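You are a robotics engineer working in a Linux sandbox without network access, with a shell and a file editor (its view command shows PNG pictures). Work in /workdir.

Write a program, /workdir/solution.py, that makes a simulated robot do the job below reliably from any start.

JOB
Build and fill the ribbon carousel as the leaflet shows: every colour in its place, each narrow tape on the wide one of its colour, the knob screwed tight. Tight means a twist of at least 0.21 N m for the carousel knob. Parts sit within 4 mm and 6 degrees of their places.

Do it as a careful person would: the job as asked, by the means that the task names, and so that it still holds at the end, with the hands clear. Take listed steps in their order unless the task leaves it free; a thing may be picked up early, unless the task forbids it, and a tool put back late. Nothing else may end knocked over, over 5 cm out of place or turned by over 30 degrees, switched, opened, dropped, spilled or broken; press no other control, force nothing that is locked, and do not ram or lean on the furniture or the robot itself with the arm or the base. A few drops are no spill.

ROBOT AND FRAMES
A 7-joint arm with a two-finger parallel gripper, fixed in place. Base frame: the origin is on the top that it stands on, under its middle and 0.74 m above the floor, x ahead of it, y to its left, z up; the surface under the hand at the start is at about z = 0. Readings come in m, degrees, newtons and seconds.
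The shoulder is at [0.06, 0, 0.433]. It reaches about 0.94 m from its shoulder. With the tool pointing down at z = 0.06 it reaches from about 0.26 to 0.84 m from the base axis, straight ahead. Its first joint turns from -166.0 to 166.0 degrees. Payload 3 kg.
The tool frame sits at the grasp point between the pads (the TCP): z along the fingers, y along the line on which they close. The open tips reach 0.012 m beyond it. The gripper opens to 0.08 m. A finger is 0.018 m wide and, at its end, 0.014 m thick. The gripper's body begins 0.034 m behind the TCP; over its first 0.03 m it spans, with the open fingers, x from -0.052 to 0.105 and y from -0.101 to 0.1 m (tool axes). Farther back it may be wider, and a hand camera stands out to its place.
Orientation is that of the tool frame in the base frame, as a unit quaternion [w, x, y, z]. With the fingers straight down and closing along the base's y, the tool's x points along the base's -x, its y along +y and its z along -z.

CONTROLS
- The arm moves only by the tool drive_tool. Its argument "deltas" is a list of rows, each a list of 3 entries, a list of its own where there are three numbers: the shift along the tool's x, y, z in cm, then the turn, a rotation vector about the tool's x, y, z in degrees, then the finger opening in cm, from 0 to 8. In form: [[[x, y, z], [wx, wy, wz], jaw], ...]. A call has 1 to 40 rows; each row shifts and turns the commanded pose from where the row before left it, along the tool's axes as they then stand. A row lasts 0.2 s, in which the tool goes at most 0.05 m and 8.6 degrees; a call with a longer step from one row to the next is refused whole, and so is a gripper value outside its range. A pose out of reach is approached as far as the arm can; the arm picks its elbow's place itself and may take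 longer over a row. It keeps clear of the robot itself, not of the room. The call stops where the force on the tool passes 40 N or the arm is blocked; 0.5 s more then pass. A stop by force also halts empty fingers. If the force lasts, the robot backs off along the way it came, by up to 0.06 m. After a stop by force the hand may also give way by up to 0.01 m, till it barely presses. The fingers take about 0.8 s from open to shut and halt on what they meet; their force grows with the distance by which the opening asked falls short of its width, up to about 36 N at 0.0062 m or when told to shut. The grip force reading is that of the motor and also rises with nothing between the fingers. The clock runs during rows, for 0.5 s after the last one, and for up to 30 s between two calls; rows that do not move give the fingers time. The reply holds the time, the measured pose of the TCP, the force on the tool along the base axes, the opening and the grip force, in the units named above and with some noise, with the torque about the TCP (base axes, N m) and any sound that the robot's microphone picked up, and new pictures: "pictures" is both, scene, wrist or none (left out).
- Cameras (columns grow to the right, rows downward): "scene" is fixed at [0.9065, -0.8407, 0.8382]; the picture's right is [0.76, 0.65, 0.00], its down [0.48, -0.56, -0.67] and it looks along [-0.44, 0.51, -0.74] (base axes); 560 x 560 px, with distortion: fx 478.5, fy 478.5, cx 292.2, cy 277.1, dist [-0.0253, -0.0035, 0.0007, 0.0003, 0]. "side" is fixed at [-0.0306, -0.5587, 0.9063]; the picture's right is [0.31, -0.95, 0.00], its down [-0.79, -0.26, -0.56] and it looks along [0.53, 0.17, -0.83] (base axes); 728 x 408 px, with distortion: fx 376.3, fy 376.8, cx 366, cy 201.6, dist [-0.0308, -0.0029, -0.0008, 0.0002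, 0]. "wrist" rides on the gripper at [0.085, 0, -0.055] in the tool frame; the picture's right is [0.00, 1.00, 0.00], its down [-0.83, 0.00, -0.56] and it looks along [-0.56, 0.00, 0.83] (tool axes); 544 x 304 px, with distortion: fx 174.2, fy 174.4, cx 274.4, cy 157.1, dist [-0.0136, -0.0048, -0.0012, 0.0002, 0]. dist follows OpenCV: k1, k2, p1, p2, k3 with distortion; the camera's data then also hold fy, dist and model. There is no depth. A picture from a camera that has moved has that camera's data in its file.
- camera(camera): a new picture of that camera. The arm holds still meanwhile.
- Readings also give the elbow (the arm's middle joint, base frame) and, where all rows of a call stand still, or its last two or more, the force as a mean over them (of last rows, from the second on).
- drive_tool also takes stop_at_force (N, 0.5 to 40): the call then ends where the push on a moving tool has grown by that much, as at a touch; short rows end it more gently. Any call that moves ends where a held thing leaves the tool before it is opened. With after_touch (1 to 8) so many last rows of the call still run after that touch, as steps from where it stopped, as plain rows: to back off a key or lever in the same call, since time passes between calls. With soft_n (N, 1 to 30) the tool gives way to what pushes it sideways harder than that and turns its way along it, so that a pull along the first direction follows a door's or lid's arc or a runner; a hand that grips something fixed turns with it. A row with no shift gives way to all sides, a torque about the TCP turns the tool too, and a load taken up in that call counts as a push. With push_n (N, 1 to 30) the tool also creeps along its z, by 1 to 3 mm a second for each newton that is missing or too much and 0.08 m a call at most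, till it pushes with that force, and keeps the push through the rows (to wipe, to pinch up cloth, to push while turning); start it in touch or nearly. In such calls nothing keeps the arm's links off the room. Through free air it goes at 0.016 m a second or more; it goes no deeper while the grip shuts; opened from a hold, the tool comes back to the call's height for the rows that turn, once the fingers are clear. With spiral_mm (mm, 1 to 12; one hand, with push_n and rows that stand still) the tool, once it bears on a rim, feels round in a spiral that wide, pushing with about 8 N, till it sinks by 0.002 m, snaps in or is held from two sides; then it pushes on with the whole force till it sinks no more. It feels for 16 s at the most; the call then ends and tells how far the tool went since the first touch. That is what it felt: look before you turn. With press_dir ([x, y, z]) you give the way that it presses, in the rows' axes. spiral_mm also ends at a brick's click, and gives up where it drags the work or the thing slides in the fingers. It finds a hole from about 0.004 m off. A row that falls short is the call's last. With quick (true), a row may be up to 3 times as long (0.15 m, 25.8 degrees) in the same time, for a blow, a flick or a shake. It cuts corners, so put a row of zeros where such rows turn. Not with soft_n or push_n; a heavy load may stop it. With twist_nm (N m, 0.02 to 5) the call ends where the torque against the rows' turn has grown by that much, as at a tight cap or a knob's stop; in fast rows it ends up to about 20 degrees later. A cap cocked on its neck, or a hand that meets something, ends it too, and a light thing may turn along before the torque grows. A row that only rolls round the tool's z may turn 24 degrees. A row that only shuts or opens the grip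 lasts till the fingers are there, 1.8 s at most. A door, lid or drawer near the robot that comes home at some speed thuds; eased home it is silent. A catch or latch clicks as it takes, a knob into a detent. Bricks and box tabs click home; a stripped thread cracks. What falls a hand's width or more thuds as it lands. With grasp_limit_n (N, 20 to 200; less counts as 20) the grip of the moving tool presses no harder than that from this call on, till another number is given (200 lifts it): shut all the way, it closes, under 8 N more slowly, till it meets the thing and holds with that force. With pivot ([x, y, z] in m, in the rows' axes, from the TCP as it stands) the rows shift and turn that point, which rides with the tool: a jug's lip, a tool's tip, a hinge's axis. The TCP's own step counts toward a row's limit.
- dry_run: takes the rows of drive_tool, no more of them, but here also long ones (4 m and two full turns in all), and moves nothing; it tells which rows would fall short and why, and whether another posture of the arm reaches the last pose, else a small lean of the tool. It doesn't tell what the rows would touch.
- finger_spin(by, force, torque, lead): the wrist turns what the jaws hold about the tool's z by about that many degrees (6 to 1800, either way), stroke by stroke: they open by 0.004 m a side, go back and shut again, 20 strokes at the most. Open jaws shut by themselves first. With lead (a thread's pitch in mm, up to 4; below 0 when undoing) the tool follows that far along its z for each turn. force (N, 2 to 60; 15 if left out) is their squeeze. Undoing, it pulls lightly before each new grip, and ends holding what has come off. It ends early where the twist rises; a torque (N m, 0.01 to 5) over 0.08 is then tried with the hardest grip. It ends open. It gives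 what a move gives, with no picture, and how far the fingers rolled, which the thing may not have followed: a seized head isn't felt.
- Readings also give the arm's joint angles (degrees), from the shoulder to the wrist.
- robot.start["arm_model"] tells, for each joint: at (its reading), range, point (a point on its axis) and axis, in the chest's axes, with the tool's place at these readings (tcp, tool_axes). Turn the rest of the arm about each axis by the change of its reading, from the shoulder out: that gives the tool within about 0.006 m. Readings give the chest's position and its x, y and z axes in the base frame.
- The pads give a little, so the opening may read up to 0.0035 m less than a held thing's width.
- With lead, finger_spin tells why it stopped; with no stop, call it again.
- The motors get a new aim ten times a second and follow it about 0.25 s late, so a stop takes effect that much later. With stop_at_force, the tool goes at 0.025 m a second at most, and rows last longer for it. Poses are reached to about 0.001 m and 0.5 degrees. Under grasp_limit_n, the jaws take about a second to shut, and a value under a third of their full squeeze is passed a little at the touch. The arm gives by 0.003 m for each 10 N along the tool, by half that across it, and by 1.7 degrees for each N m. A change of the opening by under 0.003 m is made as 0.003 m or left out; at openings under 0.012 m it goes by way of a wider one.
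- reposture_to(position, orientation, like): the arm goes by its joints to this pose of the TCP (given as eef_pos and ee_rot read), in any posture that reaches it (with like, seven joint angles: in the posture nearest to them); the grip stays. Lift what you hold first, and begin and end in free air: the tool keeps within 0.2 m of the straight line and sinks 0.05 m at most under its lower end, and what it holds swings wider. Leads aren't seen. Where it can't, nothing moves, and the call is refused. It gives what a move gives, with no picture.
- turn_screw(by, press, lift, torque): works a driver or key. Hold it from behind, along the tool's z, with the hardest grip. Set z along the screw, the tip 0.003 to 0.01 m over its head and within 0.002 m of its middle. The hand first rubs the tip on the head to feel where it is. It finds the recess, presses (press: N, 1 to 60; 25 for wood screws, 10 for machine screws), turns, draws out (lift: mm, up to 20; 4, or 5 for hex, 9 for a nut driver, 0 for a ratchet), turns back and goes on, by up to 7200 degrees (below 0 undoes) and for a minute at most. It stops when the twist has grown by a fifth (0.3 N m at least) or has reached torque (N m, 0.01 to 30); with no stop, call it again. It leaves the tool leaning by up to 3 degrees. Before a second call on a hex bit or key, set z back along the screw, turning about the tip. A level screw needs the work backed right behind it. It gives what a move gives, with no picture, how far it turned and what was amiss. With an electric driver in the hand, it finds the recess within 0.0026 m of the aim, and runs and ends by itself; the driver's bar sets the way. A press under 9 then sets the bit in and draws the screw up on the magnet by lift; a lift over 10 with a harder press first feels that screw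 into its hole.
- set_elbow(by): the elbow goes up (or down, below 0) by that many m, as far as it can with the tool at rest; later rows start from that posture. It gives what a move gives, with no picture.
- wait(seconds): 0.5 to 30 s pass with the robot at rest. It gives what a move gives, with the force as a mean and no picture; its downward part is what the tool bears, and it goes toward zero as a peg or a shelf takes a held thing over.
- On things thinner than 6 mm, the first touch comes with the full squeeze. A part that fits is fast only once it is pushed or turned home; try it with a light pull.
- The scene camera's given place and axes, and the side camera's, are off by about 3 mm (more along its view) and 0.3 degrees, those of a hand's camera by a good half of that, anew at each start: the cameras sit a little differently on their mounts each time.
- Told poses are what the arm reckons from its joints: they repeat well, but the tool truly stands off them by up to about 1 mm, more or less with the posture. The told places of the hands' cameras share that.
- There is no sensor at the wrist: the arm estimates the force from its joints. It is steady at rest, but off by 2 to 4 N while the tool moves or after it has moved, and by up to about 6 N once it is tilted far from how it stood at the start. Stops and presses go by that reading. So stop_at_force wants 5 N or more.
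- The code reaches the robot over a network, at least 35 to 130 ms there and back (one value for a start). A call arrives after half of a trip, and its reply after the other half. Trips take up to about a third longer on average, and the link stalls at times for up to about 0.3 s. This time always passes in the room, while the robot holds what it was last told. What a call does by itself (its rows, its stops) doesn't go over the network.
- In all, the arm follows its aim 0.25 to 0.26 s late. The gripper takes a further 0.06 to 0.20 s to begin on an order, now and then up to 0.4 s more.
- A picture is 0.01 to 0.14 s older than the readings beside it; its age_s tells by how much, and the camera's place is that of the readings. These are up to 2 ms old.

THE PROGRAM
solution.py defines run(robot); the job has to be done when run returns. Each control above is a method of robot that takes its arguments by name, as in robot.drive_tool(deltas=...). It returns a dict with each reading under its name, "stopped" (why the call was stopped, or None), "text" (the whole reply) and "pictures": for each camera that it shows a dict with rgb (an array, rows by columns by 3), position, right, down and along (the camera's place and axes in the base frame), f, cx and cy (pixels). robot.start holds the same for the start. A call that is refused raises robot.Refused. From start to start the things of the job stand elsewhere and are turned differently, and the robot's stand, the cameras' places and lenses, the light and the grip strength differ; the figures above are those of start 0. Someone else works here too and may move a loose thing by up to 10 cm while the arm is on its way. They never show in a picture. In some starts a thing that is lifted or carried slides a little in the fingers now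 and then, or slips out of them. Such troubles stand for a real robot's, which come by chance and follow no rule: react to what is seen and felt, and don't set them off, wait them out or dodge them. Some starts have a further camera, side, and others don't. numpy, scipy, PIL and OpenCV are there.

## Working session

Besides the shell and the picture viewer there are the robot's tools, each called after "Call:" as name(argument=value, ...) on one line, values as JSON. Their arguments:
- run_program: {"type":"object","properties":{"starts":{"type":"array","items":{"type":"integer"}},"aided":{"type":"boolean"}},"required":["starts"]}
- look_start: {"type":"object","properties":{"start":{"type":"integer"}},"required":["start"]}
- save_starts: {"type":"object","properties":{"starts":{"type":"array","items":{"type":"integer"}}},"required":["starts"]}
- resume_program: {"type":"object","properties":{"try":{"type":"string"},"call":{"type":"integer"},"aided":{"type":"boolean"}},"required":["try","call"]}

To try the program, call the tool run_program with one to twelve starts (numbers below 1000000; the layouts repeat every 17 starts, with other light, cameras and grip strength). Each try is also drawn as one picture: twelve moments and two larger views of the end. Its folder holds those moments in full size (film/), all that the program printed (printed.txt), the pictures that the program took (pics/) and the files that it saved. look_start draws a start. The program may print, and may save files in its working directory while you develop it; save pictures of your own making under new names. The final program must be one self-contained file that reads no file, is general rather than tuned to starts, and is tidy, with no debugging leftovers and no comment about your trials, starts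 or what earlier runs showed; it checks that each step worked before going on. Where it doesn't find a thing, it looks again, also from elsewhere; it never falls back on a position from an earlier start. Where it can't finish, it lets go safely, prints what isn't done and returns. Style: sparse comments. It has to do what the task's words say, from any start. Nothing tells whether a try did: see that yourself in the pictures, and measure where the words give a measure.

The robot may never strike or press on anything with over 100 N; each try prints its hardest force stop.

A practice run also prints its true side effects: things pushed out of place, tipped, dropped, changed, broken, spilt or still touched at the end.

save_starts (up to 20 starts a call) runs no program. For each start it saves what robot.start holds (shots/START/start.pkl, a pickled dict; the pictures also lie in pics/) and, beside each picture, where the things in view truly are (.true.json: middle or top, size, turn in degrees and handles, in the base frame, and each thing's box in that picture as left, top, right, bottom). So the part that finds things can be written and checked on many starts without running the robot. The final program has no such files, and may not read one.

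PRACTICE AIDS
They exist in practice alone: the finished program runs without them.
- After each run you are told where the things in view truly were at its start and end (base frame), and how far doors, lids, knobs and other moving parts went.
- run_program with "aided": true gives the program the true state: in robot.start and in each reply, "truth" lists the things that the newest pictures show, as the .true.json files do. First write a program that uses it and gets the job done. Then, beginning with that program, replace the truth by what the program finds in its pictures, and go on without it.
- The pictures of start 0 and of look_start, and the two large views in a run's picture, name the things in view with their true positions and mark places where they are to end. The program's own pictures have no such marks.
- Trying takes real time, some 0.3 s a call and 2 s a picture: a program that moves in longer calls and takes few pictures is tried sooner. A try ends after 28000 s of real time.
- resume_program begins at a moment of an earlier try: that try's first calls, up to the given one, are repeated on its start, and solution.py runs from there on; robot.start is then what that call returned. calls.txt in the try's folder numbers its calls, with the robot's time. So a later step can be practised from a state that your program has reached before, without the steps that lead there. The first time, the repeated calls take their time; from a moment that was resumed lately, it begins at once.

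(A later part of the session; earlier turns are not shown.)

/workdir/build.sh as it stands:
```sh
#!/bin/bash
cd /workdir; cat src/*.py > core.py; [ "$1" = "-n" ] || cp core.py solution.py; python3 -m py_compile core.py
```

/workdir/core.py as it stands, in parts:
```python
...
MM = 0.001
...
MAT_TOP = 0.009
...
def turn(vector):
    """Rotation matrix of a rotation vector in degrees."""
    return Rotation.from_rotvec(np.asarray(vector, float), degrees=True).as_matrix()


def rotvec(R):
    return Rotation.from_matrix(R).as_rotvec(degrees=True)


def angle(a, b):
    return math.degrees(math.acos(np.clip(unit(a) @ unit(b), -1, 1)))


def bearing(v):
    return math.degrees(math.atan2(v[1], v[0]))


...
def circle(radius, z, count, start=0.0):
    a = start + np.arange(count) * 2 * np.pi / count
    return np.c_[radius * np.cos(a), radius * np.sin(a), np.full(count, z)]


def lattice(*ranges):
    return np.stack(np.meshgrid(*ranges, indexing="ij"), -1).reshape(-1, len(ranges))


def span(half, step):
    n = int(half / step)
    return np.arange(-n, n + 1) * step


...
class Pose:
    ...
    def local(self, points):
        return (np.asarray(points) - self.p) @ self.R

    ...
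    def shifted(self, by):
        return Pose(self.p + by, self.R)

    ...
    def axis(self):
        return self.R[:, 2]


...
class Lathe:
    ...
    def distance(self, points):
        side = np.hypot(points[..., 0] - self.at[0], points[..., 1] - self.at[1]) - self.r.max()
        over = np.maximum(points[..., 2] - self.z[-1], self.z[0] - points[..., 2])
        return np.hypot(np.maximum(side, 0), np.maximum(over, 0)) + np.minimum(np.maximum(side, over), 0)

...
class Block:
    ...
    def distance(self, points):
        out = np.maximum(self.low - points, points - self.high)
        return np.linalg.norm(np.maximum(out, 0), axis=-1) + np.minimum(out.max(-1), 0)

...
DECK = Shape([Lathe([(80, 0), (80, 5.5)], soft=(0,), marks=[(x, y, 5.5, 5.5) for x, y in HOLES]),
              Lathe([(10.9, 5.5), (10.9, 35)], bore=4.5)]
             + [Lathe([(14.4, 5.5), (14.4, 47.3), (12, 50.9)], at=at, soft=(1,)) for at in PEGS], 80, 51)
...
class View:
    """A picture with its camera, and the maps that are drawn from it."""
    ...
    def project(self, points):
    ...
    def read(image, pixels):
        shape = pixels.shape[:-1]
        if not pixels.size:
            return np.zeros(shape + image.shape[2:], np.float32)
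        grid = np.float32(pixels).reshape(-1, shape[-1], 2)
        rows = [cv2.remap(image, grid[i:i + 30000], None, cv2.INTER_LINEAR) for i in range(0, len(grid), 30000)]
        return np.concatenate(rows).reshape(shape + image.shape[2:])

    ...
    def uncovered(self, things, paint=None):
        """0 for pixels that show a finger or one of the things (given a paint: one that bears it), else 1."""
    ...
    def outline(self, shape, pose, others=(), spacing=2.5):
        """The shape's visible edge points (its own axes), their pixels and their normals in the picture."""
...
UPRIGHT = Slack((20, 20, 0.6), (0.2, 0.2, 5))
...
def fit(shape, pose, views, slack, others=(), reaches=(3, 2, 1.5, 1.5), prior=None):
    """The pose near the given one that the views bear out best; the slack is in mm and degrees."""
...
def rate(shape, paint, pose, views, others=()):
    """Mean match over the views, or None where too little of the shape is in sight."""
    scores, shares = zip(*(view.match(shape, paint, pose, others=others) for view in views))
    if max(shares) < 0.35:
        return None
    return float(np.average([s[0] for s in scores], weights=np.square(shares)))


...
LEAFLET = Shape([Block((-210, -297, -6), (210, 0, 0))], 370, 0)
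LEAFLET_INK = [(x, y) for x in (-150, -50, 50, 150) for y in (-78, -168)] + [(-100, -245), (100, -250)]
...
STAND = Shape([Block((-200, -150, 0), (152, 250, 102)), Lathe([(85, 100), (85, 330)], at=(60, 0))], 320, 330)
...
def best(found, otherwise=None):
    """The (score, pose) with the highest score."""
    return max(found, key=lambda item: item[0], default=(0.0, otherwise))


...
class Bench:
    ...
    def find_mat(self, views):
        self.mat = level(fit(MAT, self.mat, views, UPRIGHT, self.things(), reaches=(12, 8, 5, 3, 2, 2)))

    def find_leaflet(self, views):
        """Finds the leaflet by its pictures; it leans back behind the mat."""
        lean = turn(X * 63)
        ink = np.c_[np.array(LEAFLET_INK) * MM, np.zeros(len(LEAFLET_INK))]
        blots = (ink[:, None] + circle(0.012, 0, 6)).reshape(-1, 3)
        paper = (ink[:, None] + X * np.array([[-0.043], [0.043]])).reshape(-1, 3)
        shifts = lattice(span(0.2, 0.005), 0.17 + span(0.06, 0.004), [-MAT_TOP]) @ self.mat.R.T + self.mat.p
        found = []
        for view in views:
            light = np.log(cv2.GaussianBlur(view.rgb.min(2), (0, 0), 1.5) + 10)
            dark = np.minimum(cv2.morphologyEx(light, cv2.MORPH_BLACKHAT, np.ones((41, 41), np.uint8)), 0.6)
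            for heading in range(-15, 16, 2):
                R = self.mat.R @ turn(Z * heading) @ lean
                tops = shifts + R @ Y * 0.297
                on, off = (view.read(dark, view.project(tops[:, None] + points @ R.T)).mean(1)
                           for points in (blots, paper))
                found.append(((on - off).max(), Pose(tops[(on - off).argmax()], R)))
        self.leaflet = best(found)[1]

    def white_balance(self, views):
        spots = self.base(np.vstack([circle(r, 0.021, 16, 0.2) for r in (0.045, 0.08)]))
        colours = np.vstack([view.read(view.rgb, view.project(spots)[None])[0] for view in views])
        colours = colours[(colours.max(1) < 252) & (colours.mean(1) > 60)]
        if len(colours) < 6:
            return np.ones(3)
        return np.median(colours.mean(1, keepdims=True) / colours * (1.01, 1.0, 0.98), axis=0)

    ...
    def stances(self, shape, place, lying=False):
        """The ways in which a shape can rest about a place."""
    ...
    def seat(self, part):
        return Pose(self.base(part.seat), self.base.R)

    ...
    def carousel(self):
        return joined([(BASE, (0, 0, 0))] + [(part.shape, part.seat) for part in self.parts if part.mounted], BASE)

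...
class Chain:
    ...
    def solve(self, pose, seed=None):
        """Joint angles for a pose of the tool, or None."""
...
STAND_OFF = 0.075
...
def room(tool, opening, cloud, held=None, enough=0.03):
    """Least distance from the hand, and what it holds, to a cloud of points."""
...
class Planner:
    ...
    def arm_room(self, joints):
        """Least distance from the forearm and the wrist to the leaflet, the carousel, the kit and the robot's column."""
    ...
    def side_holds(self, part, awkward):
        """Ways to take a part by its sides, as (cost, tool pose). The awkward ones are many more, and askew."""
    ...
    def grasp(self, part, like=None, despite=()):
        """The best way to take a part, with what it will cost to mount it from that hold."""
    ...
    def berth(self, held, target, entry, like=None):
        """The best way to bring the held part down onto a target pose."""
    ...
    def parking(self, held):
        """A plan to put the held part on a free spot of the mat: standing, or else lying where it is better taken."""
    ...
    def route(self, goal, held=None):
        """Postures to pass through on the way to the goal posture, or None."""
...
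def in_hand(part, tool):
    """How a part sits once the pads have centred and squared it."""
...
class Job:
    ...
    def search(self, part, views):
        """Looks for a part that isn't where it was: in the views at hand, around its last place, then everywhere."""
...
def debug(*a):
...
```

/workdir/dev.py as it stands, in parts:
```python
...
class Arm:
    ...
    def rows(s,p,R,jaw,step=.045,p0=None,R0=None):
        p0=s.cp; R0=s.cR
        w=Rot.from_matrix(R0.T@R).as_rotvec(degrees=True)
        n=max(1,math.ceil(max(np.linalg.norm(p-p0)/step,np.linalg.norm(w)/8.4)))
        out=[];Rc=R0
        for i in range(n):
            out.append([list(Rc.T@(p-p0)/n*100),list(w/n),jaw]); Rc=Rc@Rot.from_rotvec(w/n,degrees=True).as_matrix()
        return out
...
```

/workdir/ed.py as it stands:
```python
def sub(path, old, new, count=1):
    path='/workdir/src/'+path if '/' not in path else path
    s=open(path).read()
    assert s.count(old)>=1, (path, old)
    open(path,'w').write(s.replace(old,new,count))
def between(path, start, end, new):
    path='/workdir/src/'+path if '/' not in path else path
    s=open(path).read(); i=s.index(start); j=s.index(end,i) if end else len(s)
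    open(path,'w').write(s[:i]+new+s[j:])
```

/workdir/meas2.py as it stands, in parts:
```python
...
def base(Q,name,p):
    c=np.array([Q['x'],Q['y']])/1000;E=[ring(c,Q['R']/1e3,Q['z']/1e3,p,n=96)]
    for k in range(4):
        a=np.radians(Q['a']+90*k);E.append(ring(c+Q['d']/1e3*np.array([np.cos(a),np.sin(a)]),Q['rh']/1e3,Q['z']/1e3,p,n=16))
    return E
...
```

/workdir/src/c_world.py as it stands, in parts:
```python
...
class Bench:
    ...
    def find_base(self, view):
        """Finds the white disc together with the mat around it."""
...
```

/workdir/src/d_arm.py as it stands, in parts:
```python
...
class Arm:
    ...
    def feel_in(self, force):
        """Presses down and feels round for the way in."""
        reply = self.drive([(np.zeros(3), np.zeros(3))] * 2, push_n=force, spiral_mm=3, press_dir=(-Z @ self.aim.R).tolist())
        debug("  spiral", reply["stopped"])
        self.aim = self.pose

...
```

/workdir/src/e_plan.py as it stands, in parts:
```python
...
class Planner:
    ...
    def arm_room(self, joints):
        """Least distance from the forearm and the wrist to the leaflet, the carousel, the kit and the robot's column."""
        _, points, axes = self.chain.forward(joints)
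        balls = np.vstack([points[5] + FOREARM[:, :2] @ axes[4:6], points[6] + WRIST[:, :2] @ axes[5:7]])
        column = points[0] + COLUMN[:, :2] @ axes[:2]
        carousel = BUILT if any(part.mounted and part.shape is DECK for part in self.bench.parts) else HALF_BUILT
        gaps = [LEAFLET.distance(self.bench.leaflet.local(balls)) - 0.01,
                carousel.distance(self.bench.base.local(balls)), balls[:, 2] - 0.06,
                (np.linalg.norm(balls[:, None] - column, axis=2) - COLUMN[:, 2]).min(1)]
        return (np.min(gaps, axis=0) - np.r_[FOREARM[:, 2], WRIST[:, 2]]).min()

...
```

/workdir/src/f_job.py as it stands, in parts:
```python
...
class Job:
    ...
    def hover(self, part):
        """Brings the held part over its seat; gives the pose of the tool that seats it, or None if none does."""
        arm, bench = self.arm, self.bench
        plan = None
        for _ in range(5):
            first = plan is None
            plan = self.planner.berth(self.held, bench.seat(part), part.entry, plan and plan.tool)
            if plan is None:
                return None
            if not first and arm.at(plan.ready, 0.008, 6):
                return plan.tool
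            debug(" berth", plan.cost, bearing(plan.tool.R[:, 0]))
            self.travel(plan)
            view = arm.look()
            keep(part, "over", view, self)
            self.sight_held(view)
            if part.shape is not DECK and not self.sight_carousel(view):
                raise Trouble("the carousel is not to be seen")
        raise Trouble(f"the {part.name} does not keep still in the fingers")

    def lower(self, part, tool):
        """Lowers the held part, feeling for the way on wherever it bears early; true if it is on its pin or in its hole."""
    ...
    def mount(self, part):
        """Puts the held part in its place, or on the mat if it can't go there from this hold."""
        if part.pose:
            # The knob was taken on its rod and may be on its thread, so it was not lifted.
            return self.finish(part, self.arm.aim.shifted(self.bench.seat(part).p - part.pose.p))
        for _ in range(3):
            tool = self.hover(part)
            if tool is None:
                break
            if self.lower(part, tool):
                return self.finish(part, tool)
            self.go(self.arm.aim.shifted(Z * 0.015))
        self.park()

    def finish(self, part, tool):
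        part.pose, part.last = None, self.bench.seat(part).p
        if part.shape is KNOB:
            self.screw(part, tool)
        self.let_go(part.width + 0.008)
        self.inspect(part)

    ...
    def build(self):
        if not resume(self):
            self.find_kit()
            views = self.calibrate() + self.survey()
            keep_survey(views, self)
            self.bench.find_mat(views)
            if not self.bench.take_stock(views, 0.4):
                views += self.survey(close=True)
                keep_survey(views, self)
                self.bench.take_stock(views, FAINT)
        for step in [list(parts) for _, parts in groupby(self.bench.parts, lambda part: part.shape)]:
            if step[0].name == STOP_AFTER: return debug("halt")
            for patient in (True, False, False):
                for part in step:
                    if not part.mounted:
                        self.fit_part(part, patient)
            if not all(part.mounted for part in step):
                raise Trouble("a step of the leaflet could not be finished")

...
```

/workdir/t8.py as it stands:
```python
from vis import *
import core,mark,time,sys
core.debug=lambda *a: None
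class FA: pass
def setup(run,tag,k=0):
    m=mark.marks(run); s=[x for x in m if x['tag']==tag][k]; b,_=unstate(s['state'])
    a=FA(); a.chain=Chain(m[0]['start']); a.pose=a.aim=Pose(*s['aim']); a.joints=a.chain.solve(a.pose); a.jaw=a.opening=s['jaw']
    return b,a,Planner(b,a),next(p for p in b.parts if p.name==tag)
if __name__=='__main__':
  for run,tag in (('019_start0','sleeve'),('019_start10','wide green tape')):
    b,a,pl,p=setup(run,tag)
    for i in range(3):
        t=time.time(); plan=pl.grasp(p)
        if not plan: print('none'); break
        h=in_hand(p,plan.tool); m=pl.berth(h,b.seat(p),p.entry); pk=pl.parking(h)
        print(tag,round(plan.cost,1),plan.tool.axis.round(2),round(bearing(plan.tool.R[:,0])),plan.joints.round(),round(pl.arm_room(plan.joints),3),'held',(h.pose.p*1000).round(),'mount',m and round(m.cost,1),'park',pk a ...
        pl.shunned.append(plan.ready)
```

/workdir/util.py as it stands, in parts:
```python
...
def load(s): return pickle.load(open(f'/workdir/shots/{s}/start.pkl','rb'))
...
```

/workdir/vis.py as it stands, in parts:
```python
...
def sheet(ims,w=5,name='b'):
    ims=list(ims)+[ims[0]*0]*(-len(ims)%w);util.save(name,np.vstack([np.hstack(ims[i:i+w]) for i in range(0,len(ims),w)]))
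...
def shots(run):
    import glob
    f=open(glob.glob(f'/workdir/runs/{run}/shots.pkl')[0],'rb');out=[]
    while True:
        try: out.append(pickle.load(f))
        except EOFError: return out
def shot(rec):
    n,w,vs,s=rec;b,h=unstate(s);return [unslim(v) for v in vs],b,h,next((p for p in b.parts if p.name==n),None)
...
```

View /workdir/view/b.png

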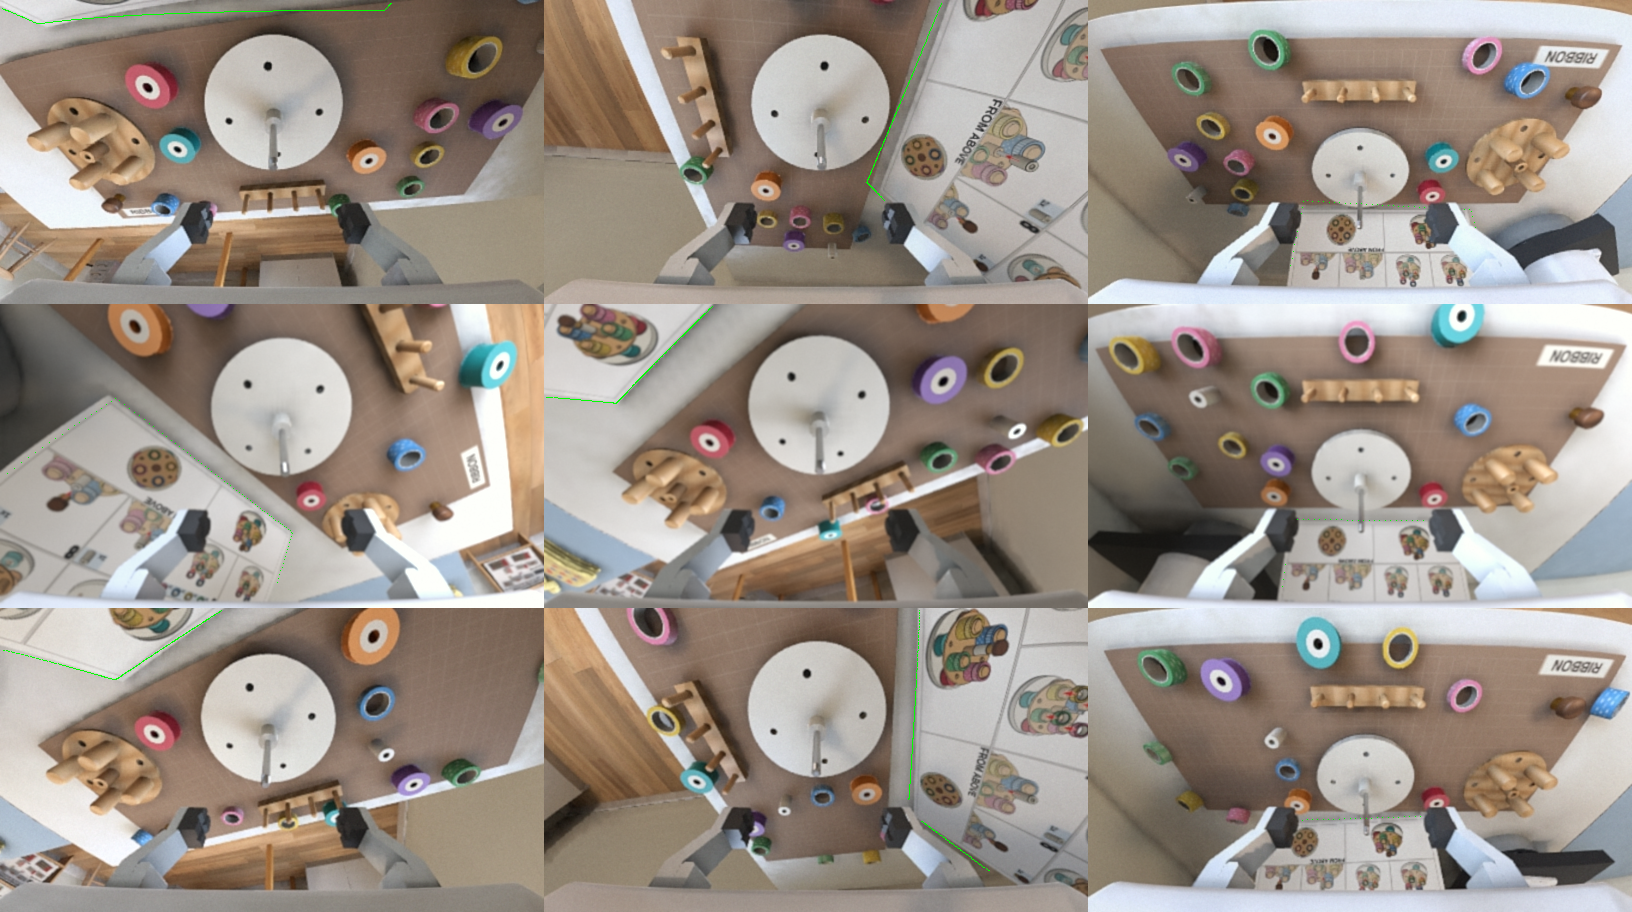

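```bash
cd /workdir && python3 - <<'EOF'
from ed import *
between('c_world.py','    def find_leaflet(self, views):','    def white_balance','''    def find_leaflet(self, views):
        """Finds the leaflet by its pictures; it leans back behind the mat."""
        ink = np.c_[np.array(LEAFLET_INK) * MM, np.zeros(len(LEAFLET_INK))]
        blots = (ink[:, None] + circle(0.012, 0, 6)).reshape(-1, 3)
        paper = (ink[:, None] + X * np.array([[-0.043], [0.043]])).reshape(-1, 3)
        feet = self.mat(lattice(span(0.2, 0.005), 0.17 + span(0.06, 0.004), [-MAT_TOP]))
        lights = [np.log(cv2.GaussianBlur(view.rgb.min(2), (0, 0), 1.5) + 10) for view in views]
        darks = [np.minimum(cv2.morphologyEx(light, cv2.MORPH_BLACKHAT, np.ones((41, 41), np.uint8)), 0.6)
                 * view.uncovered([]) for light, view in zip(lights, views)]
        found = []
        for heading in range(-15, 16, 2):
            R = self.mat.R @ turn(Z * heading) @ turn(X * 63)
            tops = feet + R @ Y * 0.297
            on, off = (sum(view.read(dark, view.project(tops[:, None] + points @ R.T)).mean(1) for view, dark in zip(views, darks))
                       for points in (blots, paper))
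            found.append(((on - off).max(), Pose(tops[(on - off).argmax()], R)))
        self.leaflet = best(found)[1]

''')
EOF
./build.sh -n; python3 t18.py >/dev/null 2>&1; cat t18.py; cat > t39.py <<'EOF'
from vis import *
import core,sys,time
from multiprocessing import Pool
def foot(b):
    f=b.mat.local(b.leaflet([(0,-.297,0)]))[0]; return f'[{f[0]*1000:.0f} {f[1]*1000:.0f} {bearing(b.mat.R.T@b.leaflet.R[:,0]):.0f}]'
def one(item):
    run,rec=item; vs,b,h,p=shot(rec); b.find_mat(vs); o=[foot(b)]
    t=time.time(); b.find_leaflet(vs); o.append(foot(b)); t=time.time()-t
    b.leaflet=fit(LEAFLET,b.leaflet,vs,UPRIGHT,reaches=(6,4,3,2,2)); o.append(foot(b))
    return int(run.split('start')[1])%17,run,o,round(t,1),round(rate(LEAFLET,None,b.leaflet,vs),2)
with Pool(2) as P:
    for r in sorted(P.map(one,pickle.load(open('/tmp/surveys.pkl','rb')))): print(*r)
EOF
python3 t39.py
```

```text
from vis import *
import core,sys,glob,pickle,time
core.debug=lambda *a: None
seen=set(); pool=[]
for d in sorted(glob.glob('runs/0*/shots.pkl'),reverse=True):
    run=d.split('/')[1]; st=run.split('_')[1]
    if run<'014' or st in seen: continue
    try: rec=pickle.load(open(d,'rb'))
    except Exception as e: continue
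    if rec[1]!='survey' or rec[0]!='all': continue
    seen.add(st); pool.append((run,rec))
    vs,b,h,p=shot(rec); t=time.time()
    oth=b.things()
    s0=rate(MAT,None,b.mat,vs,oth)
    ms=[Pose(b.mat.p,turn(Z*a)@b.mat.R) for a in (-2,-1,0,1,2)]
    m=fit(MAT,b.mat,vs,UPRIGHT,oth,reaches=(12,8,5,3,2,2))
    print(run.ljust(12),f'{s0:.2f} {rate(MAT,None,m,vs,oth):.2f}',(b.mat.local(m.p)*1000).round(1),round(bearing(m.R[:,0])-bearing(b.mat.R[:,0]),2),'base in mat',(m.local(b.base.p)*1000).round(1),round(bearing(b.base.R[:,0])-bearing(m.R[:,0]),2),round(time.time()-t,1))
pickle.dump(pool,open('/tmp/surveys.pkl','wb'))
0 019_start0 ['[42 147 -3]', '[40 138 -5]', '[44 138 -4]'] 1.3 0.74
0 024_start17 ['[44 150 -5]', '[40 138 -5]', '[44 138 -4]'] 1.1 0.74
0 026_start34 ['[31 132 -9]', '[40 138 -5]', '[44 139 -4]'] 1.2 0.64
0 027_start51 ['[42 145 -5]', '[40 138 -5]', '[44 138 -4]'] 1.2 0.71
1 022_start1 ['[-34 163 -1]', '[-30 162 -1]', '[-28 161 -1]'] 1.3 0.58
1 024_start18 ['[-33 166 -3]', '[-30 158 -3]', '[-24 161 -1]'] 1.1 0.53
1 026_start35 ['[-30 168 -3]', '[-30 162 -1]', '[-29 161 -1]'] 1.2 0.75
1 035_start52 ['[-36 160 -1]', '[-30 158 -1]', '[-28 160 -1]'] 1.1 0.72
2 014_start2 ['[-52 135 -1]', '[-55 126 -1]', '[-53 129 -0]'] 1.1 0.76
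2 023_start19 ['[-57 136 -1]', '[-50 126 1]', '[-54 129 -0]'] 1.1 0.75
2 026_start36 ['[-66 126 -3]', '[-55 130 -1]', '[-53 129 -0]'] 1.1 0.8
2 035_start53 ['[-70 117 -5]', '[-55 130 -1]', '[-53 129 -0]'] 1.1 0.78
3 022_start3 ['[-40 139 -4]', '[-40 122 -5]', '[-44 127 -5]'] 1.2 0.37
3 024_start20 ['[-39 135 -3]', '[-40 122 -5]', '[-44 127 -5]'] 1.4 0.35
3 026_start37 ['[-37 135 -3]', '[-40 122 -5]', '[-44 127 -5]'] 1.1 0.37
3 035_start54 ['[-39 136 -2]', '[-45 130 -7]', '[-40 133 -4]'] 1.1 0.66
4 019_start4 ['[29 164 7]', '[30 150 7]', '[31 155 5]'] 1.2 0.73
4 025_start21 ['[27 159 2]', '[25 150 3]', '[30 155 5]'] 1.1 0.73
4 026_start38 ['[23 157 3]', '[25 150 3]', '[30 155 5]'] 1.1 0.58
4 027_start55 ['[27 160 5]', '[30 150 7]', '[30 155 5]'] 1.1 0.75
5 014_start5 ['[-26 163 -3]', '[-20 158 -5]', '[-20 164 -5]'] 1.1 0.67
5 025_start22 ['[-23 171 -5]', '[-25 154 -9]', '[-22 150 -9]'] 1.2 0.3
5 026_start39 ['[-23 176 -8]', '[-20 162 -5]', '[-19 164 -5]'] 1.1 0.65
5 035_start56 ['[-21 174 -5]', '[-20 150 -7]', '[-17 156 -6]'] 1.1 0.33
6 021_start6 ['[48 150 5]', '[45 138 5]', '[50 143 6]'] 1.1 0.75
6 032_start40 ['[44 150 5]', '[45 142 5]', '[48 143 6]'] 1.1 0.62
6 035_start57 ['[37 141 3]', '[45 142 5]', '[49 144 6]'] 1.1 0.7
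7 014_start7 ['[46 153 5]', '[45 146 7]', '[46 147 6]'] 1.1 0.61
7 025_start24 ['[46 159 6]', '[40 146 3]', '[45 147 5]'] 1.1 0.69
7 033_start41 ['[36 144 5]', '[45 146 7]', '[46 147 6]'] 1.1 0.77
8 021_start8 ['[75 158 3]', '[75 146 1]', '[79 147 2]'] 1.2 0.61
8 034_start42 ['[82 163 5]', '[75 150 -1]', '[79 150 2]'] 1.1 0.65
8 035_start59 ['[75 155 1]', '[70 150 -5]', '[77 150 1]'] 1.1 0.59
9 019_start9 ['[-22 136 -1]', '[-25 126 -3]', '[-21 127 -1]'] 1.1 0.73
9 025_start26 ['[-27 137 -1]', '[-20 130 -1]', '[-21 127 -1]'] 1.2 0.79
9 027_start43 ['[-16 127 -1]', '[-25 126 -3]', '[-21 128 -1]'] 1.2 0.68
9 035_start60 ['[-26 134 -1]', '[-20 126 -1]', '[-21 128 -1]'] 1.1 0.79
10 021_start10 ['[25 179 -4]', '[25 162 -5]', '[29 168 -3]'] 1.1 0.77
10 033_start44 ['[26 180 -3]', '[25 162 -3]', '[28 168 -3]'] 1.1 0.72
10 035_start61 ['[17 162 -5]', '[25 166 -3]', '[29 168 -3]'] 1.1 0.71
11 021_start11 ['[50 177 -6]', '[45 174 -9]', '[50 169 -5]'] 1.1 0.73
11 034_start45 ['[47 178 -5]', '[45 166 -7]', '[50 168 -5]'] 1.1 0.76
11 035_start62 ['[52 174 -5]', '[45 174 -9]', '[50 169 -5]'] 1.1 0.7
12 021_start12 ['[108 161 7]', '[105 158 5]', '[108 154 7]'] 1.1 0.7
12 034_start46 ['[106 158 7]', '[105 158 5]', '[108 154 7]'] 1.1 0.56
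12 035_start63 ['[102 150 3]', '[105 154 3]', '[108 153 6]'] 1.1 0.74
13 022_start13 ['[-60 168 -8]', '[-60 150 -13]', '[-67 159 -14]'] 1.2 0.23
13 024_start30 ['[-64 164 -9]', '[-60 154 -11]', '[-58 160 -9]'] 1.4 0.75
13 033_start47 ['[-56 162 -9]', '[-60 158 -9]', '[-58 159 -8]'] 1.1 0.67
14 014_start14 ['[59 155 11]', '[50 154 7]', '[55 155 9]'] 1.1 0.75
14 034_start48 ['[53 164 7]', '[50 154 7]', '[55 156 9]'] 1.1 0.58
14 035_start65 ['[58 155 7]', '[50 154 7]', '[54 155 9]'] 1.2 0.78
15 024_start32 ['[-2 164 3]', '[0 158 3]', '[1 157 4]'] 1.2 0.64
15 034_start49 ['[7 155 3]', '[-0 154 3]', '[-0 157 4]'] 1.1 0.66
16 022_start16 ['[31 163 -3]', '[30 162 -5]', '[35 157 -3]'] 1.2 0.68
16 024_start33 ['[31 164 -3]', '[30 158 -5]', '[35 157 -3]'] 1.2 0.65
16 034_start50 ['[34 166 -3]', '[30 158 -5]', '[34 157 -3]'] 1.1 0.75
```

```bash
cd /workdir && python3 - <<'EOF'
from ed import *
sub('c_world.py','''        self.leaflet = best(found)[1]

''','''        fits = [fit(LEAFLET, pose, views, UPRIGHT, reaches=(9, 6, 4, 3, 2, 2))
                for _, pose in sorted(found, key=lambda item: -item[0])[:5]]
        self.leaflet = max(fits, key=lambda pose: rate(LEAFLET, None, pose, views) or 0.0)

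''')
sub('f_job.py','''            self.bench.find_mat(views)
''','''            self.bench.find_mat(views)
            self.bench.find_leaflet(views)
''')
s=open('t39.py').read().replace("    b.leaflet=fit(LEAFLET,b.leaflet,vs,UPRIGHT,reaches=(6,4,3,2,2)); o.append(foot(b))\n","""    s=rate(LEAFLET,None,b.leaflet,vs)
    import json; d=json.load(open(f'runs/{run}/pics/000_scene.json')); d['rgb']=cv2.imread(f'runs/{run}/pics/000_scene.png')[...,::-1]
    c=copy.copy(b); v=View(d); c.find_base(v); c.find_leaflet([v]); o.append(foot(c))
""")
open('t39.py','w').write(s)
EOF
./build.sh -n; cat runs/035_start53/pics/000_scene.json; python3 t39.py
```

```text
{"position": [0.5, -1.2965, 1.1108], "right": [0.9969, -0.0783, 0.0], "down": [-0.0445, -0.5674, -0.8222], "along": [0.0644, 0.8197, -0.5692], "f": 749.8, "cx": 292.2, "cy": 277.1, "fy": 749.8, "dist": [-0.0253, -0.0035, 0.0007, 0.0003, 0], "model": "radial", "age_s": 0.121}0 019_start0 ['[42 147 -3]', '[44 138 -4]', '[45 140 -4]'] 2.2 0.74
0 024_start17 ['[44 150 -5]', '[44 138 -4]', '[44 140 -4]'] 2.0 0.74
0 026_start34 ['[31 132 -9]', '[44 139 -4]', '[41 138 -4]'] 1.8 0.64
0 027_start51 ['[42 145 -5]', '[44 138 -4]', '[46 139 -5]'] 1.9 0.71
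1 022_start1 ['[-34 163 -1]', '[-28 161 -1]', '[-30 162 -1]'] 2.1 0.58
1 024_start18 ['[-33 166 -3]', '[-27 161 -1]', '[-41 161 -1]'] 2.1 0.59
1 026_start35 ['[-30 168 -3]', '[-29 161 -1]', '[-29 160 -1]'] 2.1 0.75
1 035_start52 ['[-36 160 -1]', '[-28 160 -1]', '[-38 158 -1]'] 2.0 0.72
2 014_start2 ['[-52 135 -1]', '[-53 129 -0]', '[-49 129 -1]'] 2.1 0.76
2 023_start19 ['[-57 136 -1]', '[-54 129 -0]', '[-51 127 -1]'] 2.3 0.75
2 026_start36 ['[-66 126 -3]', '[-53 129 -0]', '[-72 130 -0]'] 2.1 0.8
2 035_start53 ['[-70 117 -5]', '[-53 129 -0]', '[-59 128 -0]'] 2.1 0.78
3 022_start3 ['[-40 139 -4]', '[-40 131 -3]', '[-41 132 -2]'] 2.2 0.68
3 024_start20 ['[-39 135 -3]', '[-40 131 -3]', '[-37 131 -4]'] 2.2 0.66
3 026_start37 ['[-37 135 -3]', '[-40 131 -3]', '[-36 135 -4]'] 2.0 0.68
3 035_start54 ['[-39 136 -2]', '[-40 131 -3]', '[-37 130 -4]'] 2.2 0.78
4 019_start4 ['[29 164 7]', '[31 155 5]', '[30 167 5]'] 2.4 0.73
4 025_start21 ['[27 159 2]', '[30 155 5]', '[30 155 5]'] 2.1 0.73
4 026_start38 ['[23 157 3]', '[30 155 5]', '[29 152 5]'] 2.3 0.58
4 027_start55 ['[27 160 5]', '[30 155 5]', '[28 154 5]'] 2.3 0.75
5 014_start5 ['[-26 163 -3]', '[-20 164 -5]', '[-27 161 -5]'] 2.9 0.67
5 025_start22 ['[-23 171 -5]', '[-23 165 -5]', '[-43 167 -5]'] 2.4 0.63
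5 026_start39 ['[-23 176 -8]', '[-19 164 -5]', '[-59 166 -4]'] 2.2 0.65
5 035_start56 ['[-21 174 -5]', '[-20 164 -5]', '[-8 166 -4]'] 2.3 0.64
6 021_start6 ['[48 150 5]', '[50 143 6]', '[35 144 5]'] 2.1 0.75
6 032_start40 ['[44 150 5]', '[48 143 6]', '[47 145 6]'] 2.2 0.62
6 035_start57 ['[37 141 3]', '[49 144 6]', '[31 144 5]'] 2.0 0.7
7 014_start7 ['[46 153 5]', '[46 147 6]', '[48 146 5]'] 2.3 0.61
7 025_start24 ['[46 159 6]', '[46 147 6]', '[57 147 6]'] 2.0 0.73
7 033_start41 ['[36 144 5]', '[46 147 6]', '[38 144 6]'] 1.9 0.77
8 021_start8 ['[75 158 3]', '[79 147 2]', '[109 149 3]'] 1.9 0.61
8 034_start42 ['[82 163 5]', '[80 148 2]', '[77 148 2]'] 1.9 0.78
8 035_start59 ['[75 155 1]', '[79 147 2]', '[76 145 3]'] 1.9 0.76
9 019_start9 ['[-22 136 -1]', '[-21 127 -1]', '[-20 130 -2]'] 2.6 0.73
9 025_start26 ['[-27 137 -1]', '[-21 127 -1]', '[-16 130 -1]'] 2.0 0.79
9 027_start43 ['[-16 127 -1]', '[-21 128 -1]', '[-16 130 -2]'] 2.2 0.68
9 035_start60 ['[-26 134 -1]', '[-21 128 -1]', '[-27 126 -1]'] 2.0 0.79
10 021_start10 ['[25 179 -4]', '[29 168 -3]', '[4 171 -2]'] 2.1 0.77
10 033_start44 ['[26 180 -3]', '[28 168 -3]', '[16 169 -3]'] 1.9 0.72
10 035_start61 ['[17 162 -5]', '[29 168 -3]', '[26 169 -3]'] 2.2 0.71
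11 021_start11 ['[50 177 -6]', '[50 169 -5]', '[61 170 -5]'] 2.0 0.73
11 034_start45 ['[47 178 -5]', '[50 168 -5]', '[45 167 -5]'] 1.9 0.76
11 035_start62 ['[52 174 -5]', '[50 169 -5]', '[60 166 -6]'] 2.2 0.71
12 021_start12 ['[108 161 7]', '[108 154 7]', '[112 153 6]'] 2.0 0.7
12 034_start46 ['[106 158 7]', '[108 154 7]', '[106 155 6]'] 1.9 0.56
12 035_start63 ['[102 150 3]', '[108 153 6]', '[103 151 7]'] 2.0 0.74
13 022_start13 ['[-60 168 -8]', '[-57 159 -8]', '[-54 158 -9]'] 2.1 0.6
13 024_start30 ['[-64 164 -9]', '[-58 160 -9]', '[-62 159 -8]'] 2.2 0.75
13 033_start47 ['[-56 162 -9]', '[-58 159 -8]', '[-53 159 -9]'] 2.3 0.71
14 014_start14 ['[59 155 11]', '[55 155 9]', '[56 155 8]'] 2.6 0.75
14 034_start48 ['[53 164 7]', '[55 156 9]', '[56 156 8]'] 2.1 0.58
14 035_start65 ['[58 155 7]', '[54 155 9]', '[57 154 8]'] 2.2 0.78
15 024_start32 ['[-2 164 3]', '[1 157 4]', '[3 157 3]'] 1.9 0.64
15 034_start49 ['[7 155 3]', '[-0 157 4]', '[5 157 3]'] 2.0 0.66
16 022_start16 ['[31 163 -3]', '[35 157 -3]', '[37 156 -3]'] 1.9 0.68
16 024_start33 ['[31 164 -3]', '[35 157 -3]', '[26 157 -3]'] 1.8 0.65
16 034_start50 ['[34 166 -3]', '[34 157 -3]', '[48 157 -3]'] 1.9 0.75
```

```bash
cd /workdir && nproc; cat > t40.py <<'EOF'
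# Monte Carlo: a part is moved by up to 10 cm just before it is taken
from t8 import *
from multiprocessing import Pool
import pickle,glob,os
def layouts():
    if os.path.exists('/tmp/layouts.pkl'): return pickle.load(open('/tmp/layouts.pkl','rb'))
    out={}
    for run,rec in pickle.load(open('/tmp/surveys.pkl','rb')):
        k=int(run.split('start')[1])%17
        if k in out: continue
        b,a,pl,p=setup(run,'dowel 1')
        if not all(p.pose for p in b.parts): continue
        vs,c,_,_=shot(rec); c.find_mat(vs); c.find_leaflet(vs); out[k]=(run,(c.leaflet.p,c.leaflet.R),(c.mat.p,c.mat.R))
    pickle.dump(out,open('/tmp/layouts.pkl','wb')); return out
LAY=layouts()
def case(seed):
    rng=np.random.default_rng(seed); k=int(rng.choice(sorted(LAY))); run,lf,mat=LAY[k]
    b,a,pl,_=setup(run,'dowel 1'); b.leaflet,b.mat=Pose(*lf),Pose(*mat)
    i=int(rng.integers(4,19))
    for q in b.parts[:i]: q.pose,q.mounted,q.racked=None,True,False
    p=b.parts[i]; mid=p.pose(p.shape.middle); lying=abs(p.pose.axis[2])<.6; R=p.pose.R; p.pose=None
    cloud=b.cloud(); cloud=cloud[cloud[:,2]<.07]
    for _ in range(200):
        place=mid+turn(Z*rng.uniform(0,360))@X*rng.uniform(.04,.1); place[2]=0
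        loc=b.mat.local(place); r=np.linalg.norm((place-a.chain.shoulder)[:2])
        if np.linalg.norm(cloud[:,:2]-place[:2],axis=1).min()<p.shape.radius+.008 or loc[1]<-.265+p.shape.radius or r>.85 or STAND.distance(place+Z*.01)<p.shape.radius+.01: continue
        if b.leaflet.local(place)[2]<0 and abs(b.leaflet.local(place)[0])<.21: continue
        break
    else: return None
    st=b.stances(p.shape,place); p.pose=st[-1] if p.shape is not DECK else st[int(rng.integers(len(st)))]
    return k,b,a,pl,p,r,loc
def one(seed):
    c=case(seed)
    if not c: return None
    k,b,a,pl,p,r,loc=c; t=time.time()
    plan=pl.grasp(p); tag=f'{seed} L{k} {p.name} r {r:.3f} kit {loc[:2].round(3)} tilt {angle(p.pose.axis,Z):.0f}'
    if not plan:
        others=[o for o in b.parts if o.pose and o is not p and np.linalg.norm(o.pose.p-p.pose.p)<.12+o.shape.radius]
        return tag+(' neighbours' if others and pl.grasp(p,despite=others) else ' NONE')
    if pl.route(plan.joints) is None: return tag+' NOROUTE'
    h=in_hand(p,plan.tool); m=pl.berth(h,b.seat(p),p.entry); p.pose=None
    if not m and not pl.parking(h): return tag+' NOPARK'
    return '' if plan.cost<20 else tag+f' cost {plan.cost:.0f}'
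if __name__=='__main__':
    with Pool(2) as P: res=P.map(one,eval(sys.argv[1]),4)
    print(sum(r is not None for r in res),'cases'); print('\n'.join(r for r in res if r))
EOF
time python3 t40.py 'range(500)'
```

```text
2
500 cases
482 L0 narrow yellow tape r 0.754 kit [0.343 0.198] tilt 0 NOROUTE
real	7m42.387s
user	14m38.504s
sys	0m1.562s
```

```bash
cd /workdir && cat > t41.py <<'EOF'
from t40 import *
b,a,pl,p=setup('035_start53','narrow blue tape',1)
vs,c,_,_=shot(shots('035_start53')[0]); c.find_mat(vs); c.find_leaflet(vs); b.leaflet=c.leaflet
t=time.time(); plan=pl.grasp(p); print(plan and (plan.cost,plan.joints.round(),pl.arm_room(plan.joints)),time.time()-t)
import collections
cloud=b.cloud(p,near=p.pose.p); rows=[]
for cost,tool in pl.side_holds(p,False):
    there=a.chain.solve(tool)
    if there is None: continue
    j=a.chain.solve(tool.shifted(-tool.axis*STAND_OFF),there)
    if j is None: continue
    rows.append((min(pl.arm_room(there),pl.arm_room(j)),cost,angle(tool.axis,-Z),bearing(tool.R[:,0]),there.round(),room(tool,.058,cloud)))
rows.sort(key=lambda r:-r[0])
for r in rows[:8]: print(np.round(r[:4],3),r[4],round(r[5],3))
k,b,a,pl,p,r,loc=case(482); plan=pl.grasp(p); print(plan.cost,plan.joints.round(),plan.tool.axis,pl.arm_room(plan.joints),a.joints.round(),a.pose.p)
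EOF
python3 t41.py
```

```text
None 9.500649213790894
[7.0000e-03 4.7380e+00 4.0029e+01 9.0002e+01] [31. 94. 20. 34. 27. 35. 97.] 0.016
[7.0000e-03 5.5690e+00 5.2029e+01 9.0003e+01] [29. 94. 24. 37. 44. 34. 78.] 0.0
[6.0000e-03 5.1860e+00 4.6029e+01 9.0003e+01] [30. 93. 20. 36. 38. 34. 86.] 0.008
[-1.2000e-02  4.3270e+00  3.5029e+01  7.9998e+01] [ 35.  89.  12.  42.  30.  27. 109.] 0.01
[-1.2000e-02  3.3270e+00  3.5029e+01  7.9998e+01] [ 36.  90.  12.  40.  29.  28. 110.] 0.01
[-1.7000e-02  4.7380e+00  4.0029e+01  7.9998e+01] [ 33.  88.  17.  45.  34.  23. 100.] 0.005
[-1.8000e-02  3.7380e+00  4.0029e+01  7.9998e+01] [ 33.  90.  17.  43.  34.  24. 101.] 0.005
[-1.9000e-02  5.5690e+00  5.2029e+01  7.9997e+01] [27. 90. 29. 47. 48. 20. 76.] 0.0
9.278943260108058 [ 13.  76. -16.  56. -35.  61. -61.] [-1.59725522e-16 -7.19339800e-01 -6.94658370e-01] 0.043909678984495736 [ -35.   60.    0.   54.    0.   66. -125.] [ 0.70274411 -0.45326124  0.229     ]
```

```bash
cd /workdir && python3 - <<'EOF'
from ed import *
sub('e_plan.py','LEAFLET.distance(self.bench.leaflet.local(balls)) - 0.01,','LEAFLET.distance(self.bench.leaflet.local(balls)) - 0.002,')
sub('d_arm.py','spiral_mm=3,','spiral_mm=5,')
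sub('d_arm.py','''debug("  spiral", reply["stopped"])''','''debug("  spiral", reply["stopped"], "" if reply["stopped"] else reply["text"][-400:])''')
sub('f_job.py','''gives the pose of the tool that seats it, or None if none does."""''','''gives the plan that seats it, or None if there is none."""''')
sub('f_job.py','''                return plan.tool
            debug(" berth"''','''                return plan
            debug(" berth"''')
sub('f_job.py','''            tool = self.hover(part)
            if tool is None:
                break
            if self.lower(part, tool):
                return self.finish(part, tool)
''','''            plan = self.hover(part)
            if plan is None:
                break
            if self.lower(part, plan.tool):
                return self.finish(part, plan.tool)
            self.planner.shunned.append(plan.ready)
''')
EOF
cat stress.sh; ./stress.sh '{}' '"deck"' 0; python3 mark.py 035_start62 "orange spool" 1; python3 t41.py | head -1
```

```text
#!/bin/bash
# stress.sh 'DROPS dict' 'STOP_AFTER' SALT : practice build with forced drops
cd /workdir; ./build.sh; printf '\nDROPS = %s\nSTOP_AFTER = %s\nSALT = %s\n' "$1" "${2:-None}" "${3:-0}" >> solution.py
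orange spool call 130
(np.float64(11.069871579242168), array([22., 72., 22., 68., 33., 27., 87.]), np.float64(0.059461053129325446)) 1.2034680843353271
```

Call:
resume_program(try="035_start62", call=130)

```text
start 62: the program ran to its end; ended at 362 s after 55 calls; force stops 0; side effects: none; picture: runs/036_start62/film.png
truly, at the start (base frame, m): spool dowel middle [0.545, -0.06, 0.038], turned 45.0 degrees; ribbon spool middle [0.348, 0.0, 0.022], turned 146.0 degrees; spool dowel middle [0.577, -0.029, 0.038], turned 45.0 degrees; ribbon spool middle [0.663, -0.025, 0.022], turned 60.0 degrees; spool dowel middle [0.608, 0.003, 0.038], turned 45.0 degrees; ribbon spool middle [0.759, 0.221, 0.022], turned 144.0 degrees; spool dowel middle [0.64, 0.035, 0.038], turned 45.0 degrees; ribbon spool middle [0.614, -0.08, 0.022], turned 40.0 degrees; carousel deck middle [0.264, -0.094, 0.035], turned 45.0 degrees; wide washi tape roll middle [0.762, 0.093, 0.022], turned 112.0 degrees; narrow washi tape roll middle [0.557, 0.226, 0.017], turned -20.0 degrees; wide washi tape roll middle [0.511, -0.172, 0.022], turned -21.0 degrees; narrow washi tape roll middle [0.783, 0.345, 0.014], turned -35.0 degrees; wide washi tape roll middle [0.693, 0.386, 0.022], turned -33.0 degrees; narrow washi tape roll middle [0.647, 0.272, 0.017], turned 33.0 degrees; wide washi tape roll middle [0.665, 0.072, 0.022], turned -131.0 degrees
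truly, at the end (base frame, m): spool dowel middle [0.527, 0.142, 0.044], turned 138.0 degrees; ribbon spool middle [0.527, 0.142, 0.044], turned 142.0 degrees; spool dowel middle [0.439, 0.141, 0.044], turned -132.0 degrees; ribbon spool middle [0.439, 0.14, 0.044], turned 76.0 degrees; spool dowel middle [0.439, 0.053, 0.044], turned 70.0 degrees; ribbon spool middle [0.439, 0.053, 0.044], turned -15.0 degrees; spool dowel middle [0.527, 0.053, 0.044], turned 60.0 degrees; ribbon spool middle [0.528, 0.053, 0.044], turned 45.0 degrees; carousel deck middle [0.264, -0.094, 0.035], turned 45.0 degrees; wide washi tape roll middle [0.762, 0.093, 0.022], turned 112.0 degrees; narrow washi tape roll middle [0.557, 0.226, 0.017], turned -20.0 degrees; wide washi tape roll middle [0.511, -0.172, 0.022], turned -21.0 degrees; narrow washi tape roll middle [0.783, 0.345, 0.014], turned -35.0 degrees; wide washi tape roll middle [0.693, 0.386, 0.022], turned -33.0 degrees; narrow washi tape roll middle [0.647, 0.272, 0.017], turned 33.0 degrees; wide washi tape roll middle [0.665, 0.072, 0.022], turned -131.0 degrees
Not done: deck, wide green tape, wide yellow tape, wide blue tape, wide pink tape, narrow green tape, narrow yellow tape, narrow blue tape, narrow pink tape, sleeve, knob.
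```

```bash
cd /workdir && cut -c1-500 runs/036_start62/log.txt | head -30; grep -h -B1 -A1 "spiral" runs/035*/log.txt runs/031*/log.txt | grep gap | python3 -c "
import sys,re,numpy as np
L=[eval(re.search(r'\[.*\]',l)[0]) for l in sys.stdin]
d=[np.hypot(b[0],b[1]) for a,b in zip(L[::2],L[1::2])]
print(len(d),np.sort(d).round(1))"
```

```text
== orange spool call 130 t 0.0
 grasp orange spool 2.456 [0.0, 0.0, -1.0] -110.0
route 1 [[0.446, -0.077, 0.105]] [-11.0, 23.0, -0.0, 153.0, -0.0, 3.0, -81.0]
  spot orange spool 0.812 [0.73, -0.94, -0.14] [0.4464, -0.0777, 0.0089] 0.068
 grasp orange spool 2.444 [0.0, 0.0, -1.0] -110.0
  spot orange spool 0.869 [-0.1599, 0.3165, 0.1077] [0.4462, -0.0774, 0.009] 0.137
  force 33.4
  closed 0.051 0.052 [0.27, -0.0, 20.53]
 berth 0.567 -103.201
route 1 [[0.443, 0.052, 0.114]] [8.0, 21.0, -0.0, 155.0, -0.0, 4.0, -69.0]
  held 0.822 [-0.4, 0.12, -0.31] [0.01, 0.0, 0.0]
  base 0.636 [0.22, -0.18, 0.0] 0.071
  gap [0.75, 0.43, 43.18] 0.0
  spiral None , 0.58, 8.71]
ft_torque: [-0.23, 0.27, 0.06]
opening: 0.0512
finger_force: 32.6
joint angles: [7.0, 25.7, -0.3, 153.0, -2.3, 1.2, -67.9]
elbow: [0.27, 0.025, 0.6819]
joints allow a turn about the tool's z of: [240.0, -190.0]
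the tool went since the first touch: [0.0041, -0.0034, 0.0001]
chest position: [0.0001, -0.0001, 0.4329]
chest axes: [[1.0, 0.0, 0.0001], [0.0, 1.0, 0.0], [-0.0001, 0.0, 1.0]]
  gap [4.85, -2.77, 42.78] 0.0
   OFF [-0.7, -1.0, -3.3]
 berth 0.734 -163.13
route 1 [[0.443, 0.051, 0.113]] [8.0, 21.0, -0.0, 155.0, -0.0, 4.0, -9.0]
  held 0.766 [0.03, 0.01, -0.01] [0.02, 0.02, 0.0]
  base 0.794 [-1.1, 0.98, 0.0] -0.998
  gap [-0.23, -0.39, 1.48] 0.0
101 [0.1 0.1 0.1 0.2 0.2 0.2 0.2 0.2 0.3 0.3 0.3 0.3 0.3 0.3 0.3 0.3 0.3 0.3
 0.3 0.3 0.4 0.4 0.4 0.4 0.4 0.4 0.4 0.4 0.5 0.5 0.5 0.5 0.6 0.6 0.6 0.6
 0.6 0.6 0.6 0.6 0.6 0.6 0.6 0.6 0.7 0.7 0.7 0.7 0.7 0.7 0.7 0.7 0.7 0.8
 0.8 0.8 0.8 0.8 0.8 0.9 0.9 0.9 0.9 0.9 0.9 0.9 0.9 1.  1.  1.  1.  1.
 1.1 1.1 1.1 1.1 1.1 1.2 1.2 1.2 1.5 1.5 1.6 1.6 1.6 1.6 1.7 1.7 1.7 1.9
 1.9 2.  2.  2.  2.1 2.2 2.3 2.4 2.6 3.6 3.9]
```

```bash
cd /workdir && python3 - <<'EOF'
from ed import *
sub('d_arm.py','spiral_mm=5,','spiral_mm=3,')
sub('d_arm.py',''', "" if reply["stopped"] else reply["text"][-400:])''',')')
EOF
./build.sh; cat > t42.py <<'EOF'
from vis import *
r=[x for x in shots('035_start62') if x[0]=='orange spool' and x[1]=='over']
vs,b,h,p=shot(r[2]); v=vs[0]
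true=shot([x for x in shots('035_start62') if x[0]=='deck'][0])[1].base
oth=[(h.part.shape,v.hand.pose@h.pose)]
print(rate(b.carousel(),None,b.base,[v],oth),rate(b.carousel(),None,true,[v],oth),(b.base.p-true.p)*1000,rotvec(b.base.R@true.R.T))
ims=[]
for po in (b.base,true):
    im=cv2.resize(np.uint8(np.clip(v.rgb*v.gain,0,255)),None,fx=2,fy=2,interpolation=cv2.INTER_CUBIC)
    for u in v.outline(b.carousel(),po,oth,4)[1]: cv2.circle(im,(int(round((u[0]+.5)*2-.5)),int(round((u[1]+.5)*2-.5))),1,(0,255,0),-1)
    ims.append(im[80:520,240:840])
sheet(ims,2)
EOF
python3 t42.py
```

```text
0.6430432261661673 0.6849409599623912 [ 0.55943588 -1.33950796  0.        ] [0.         0.         1.29657969]
```

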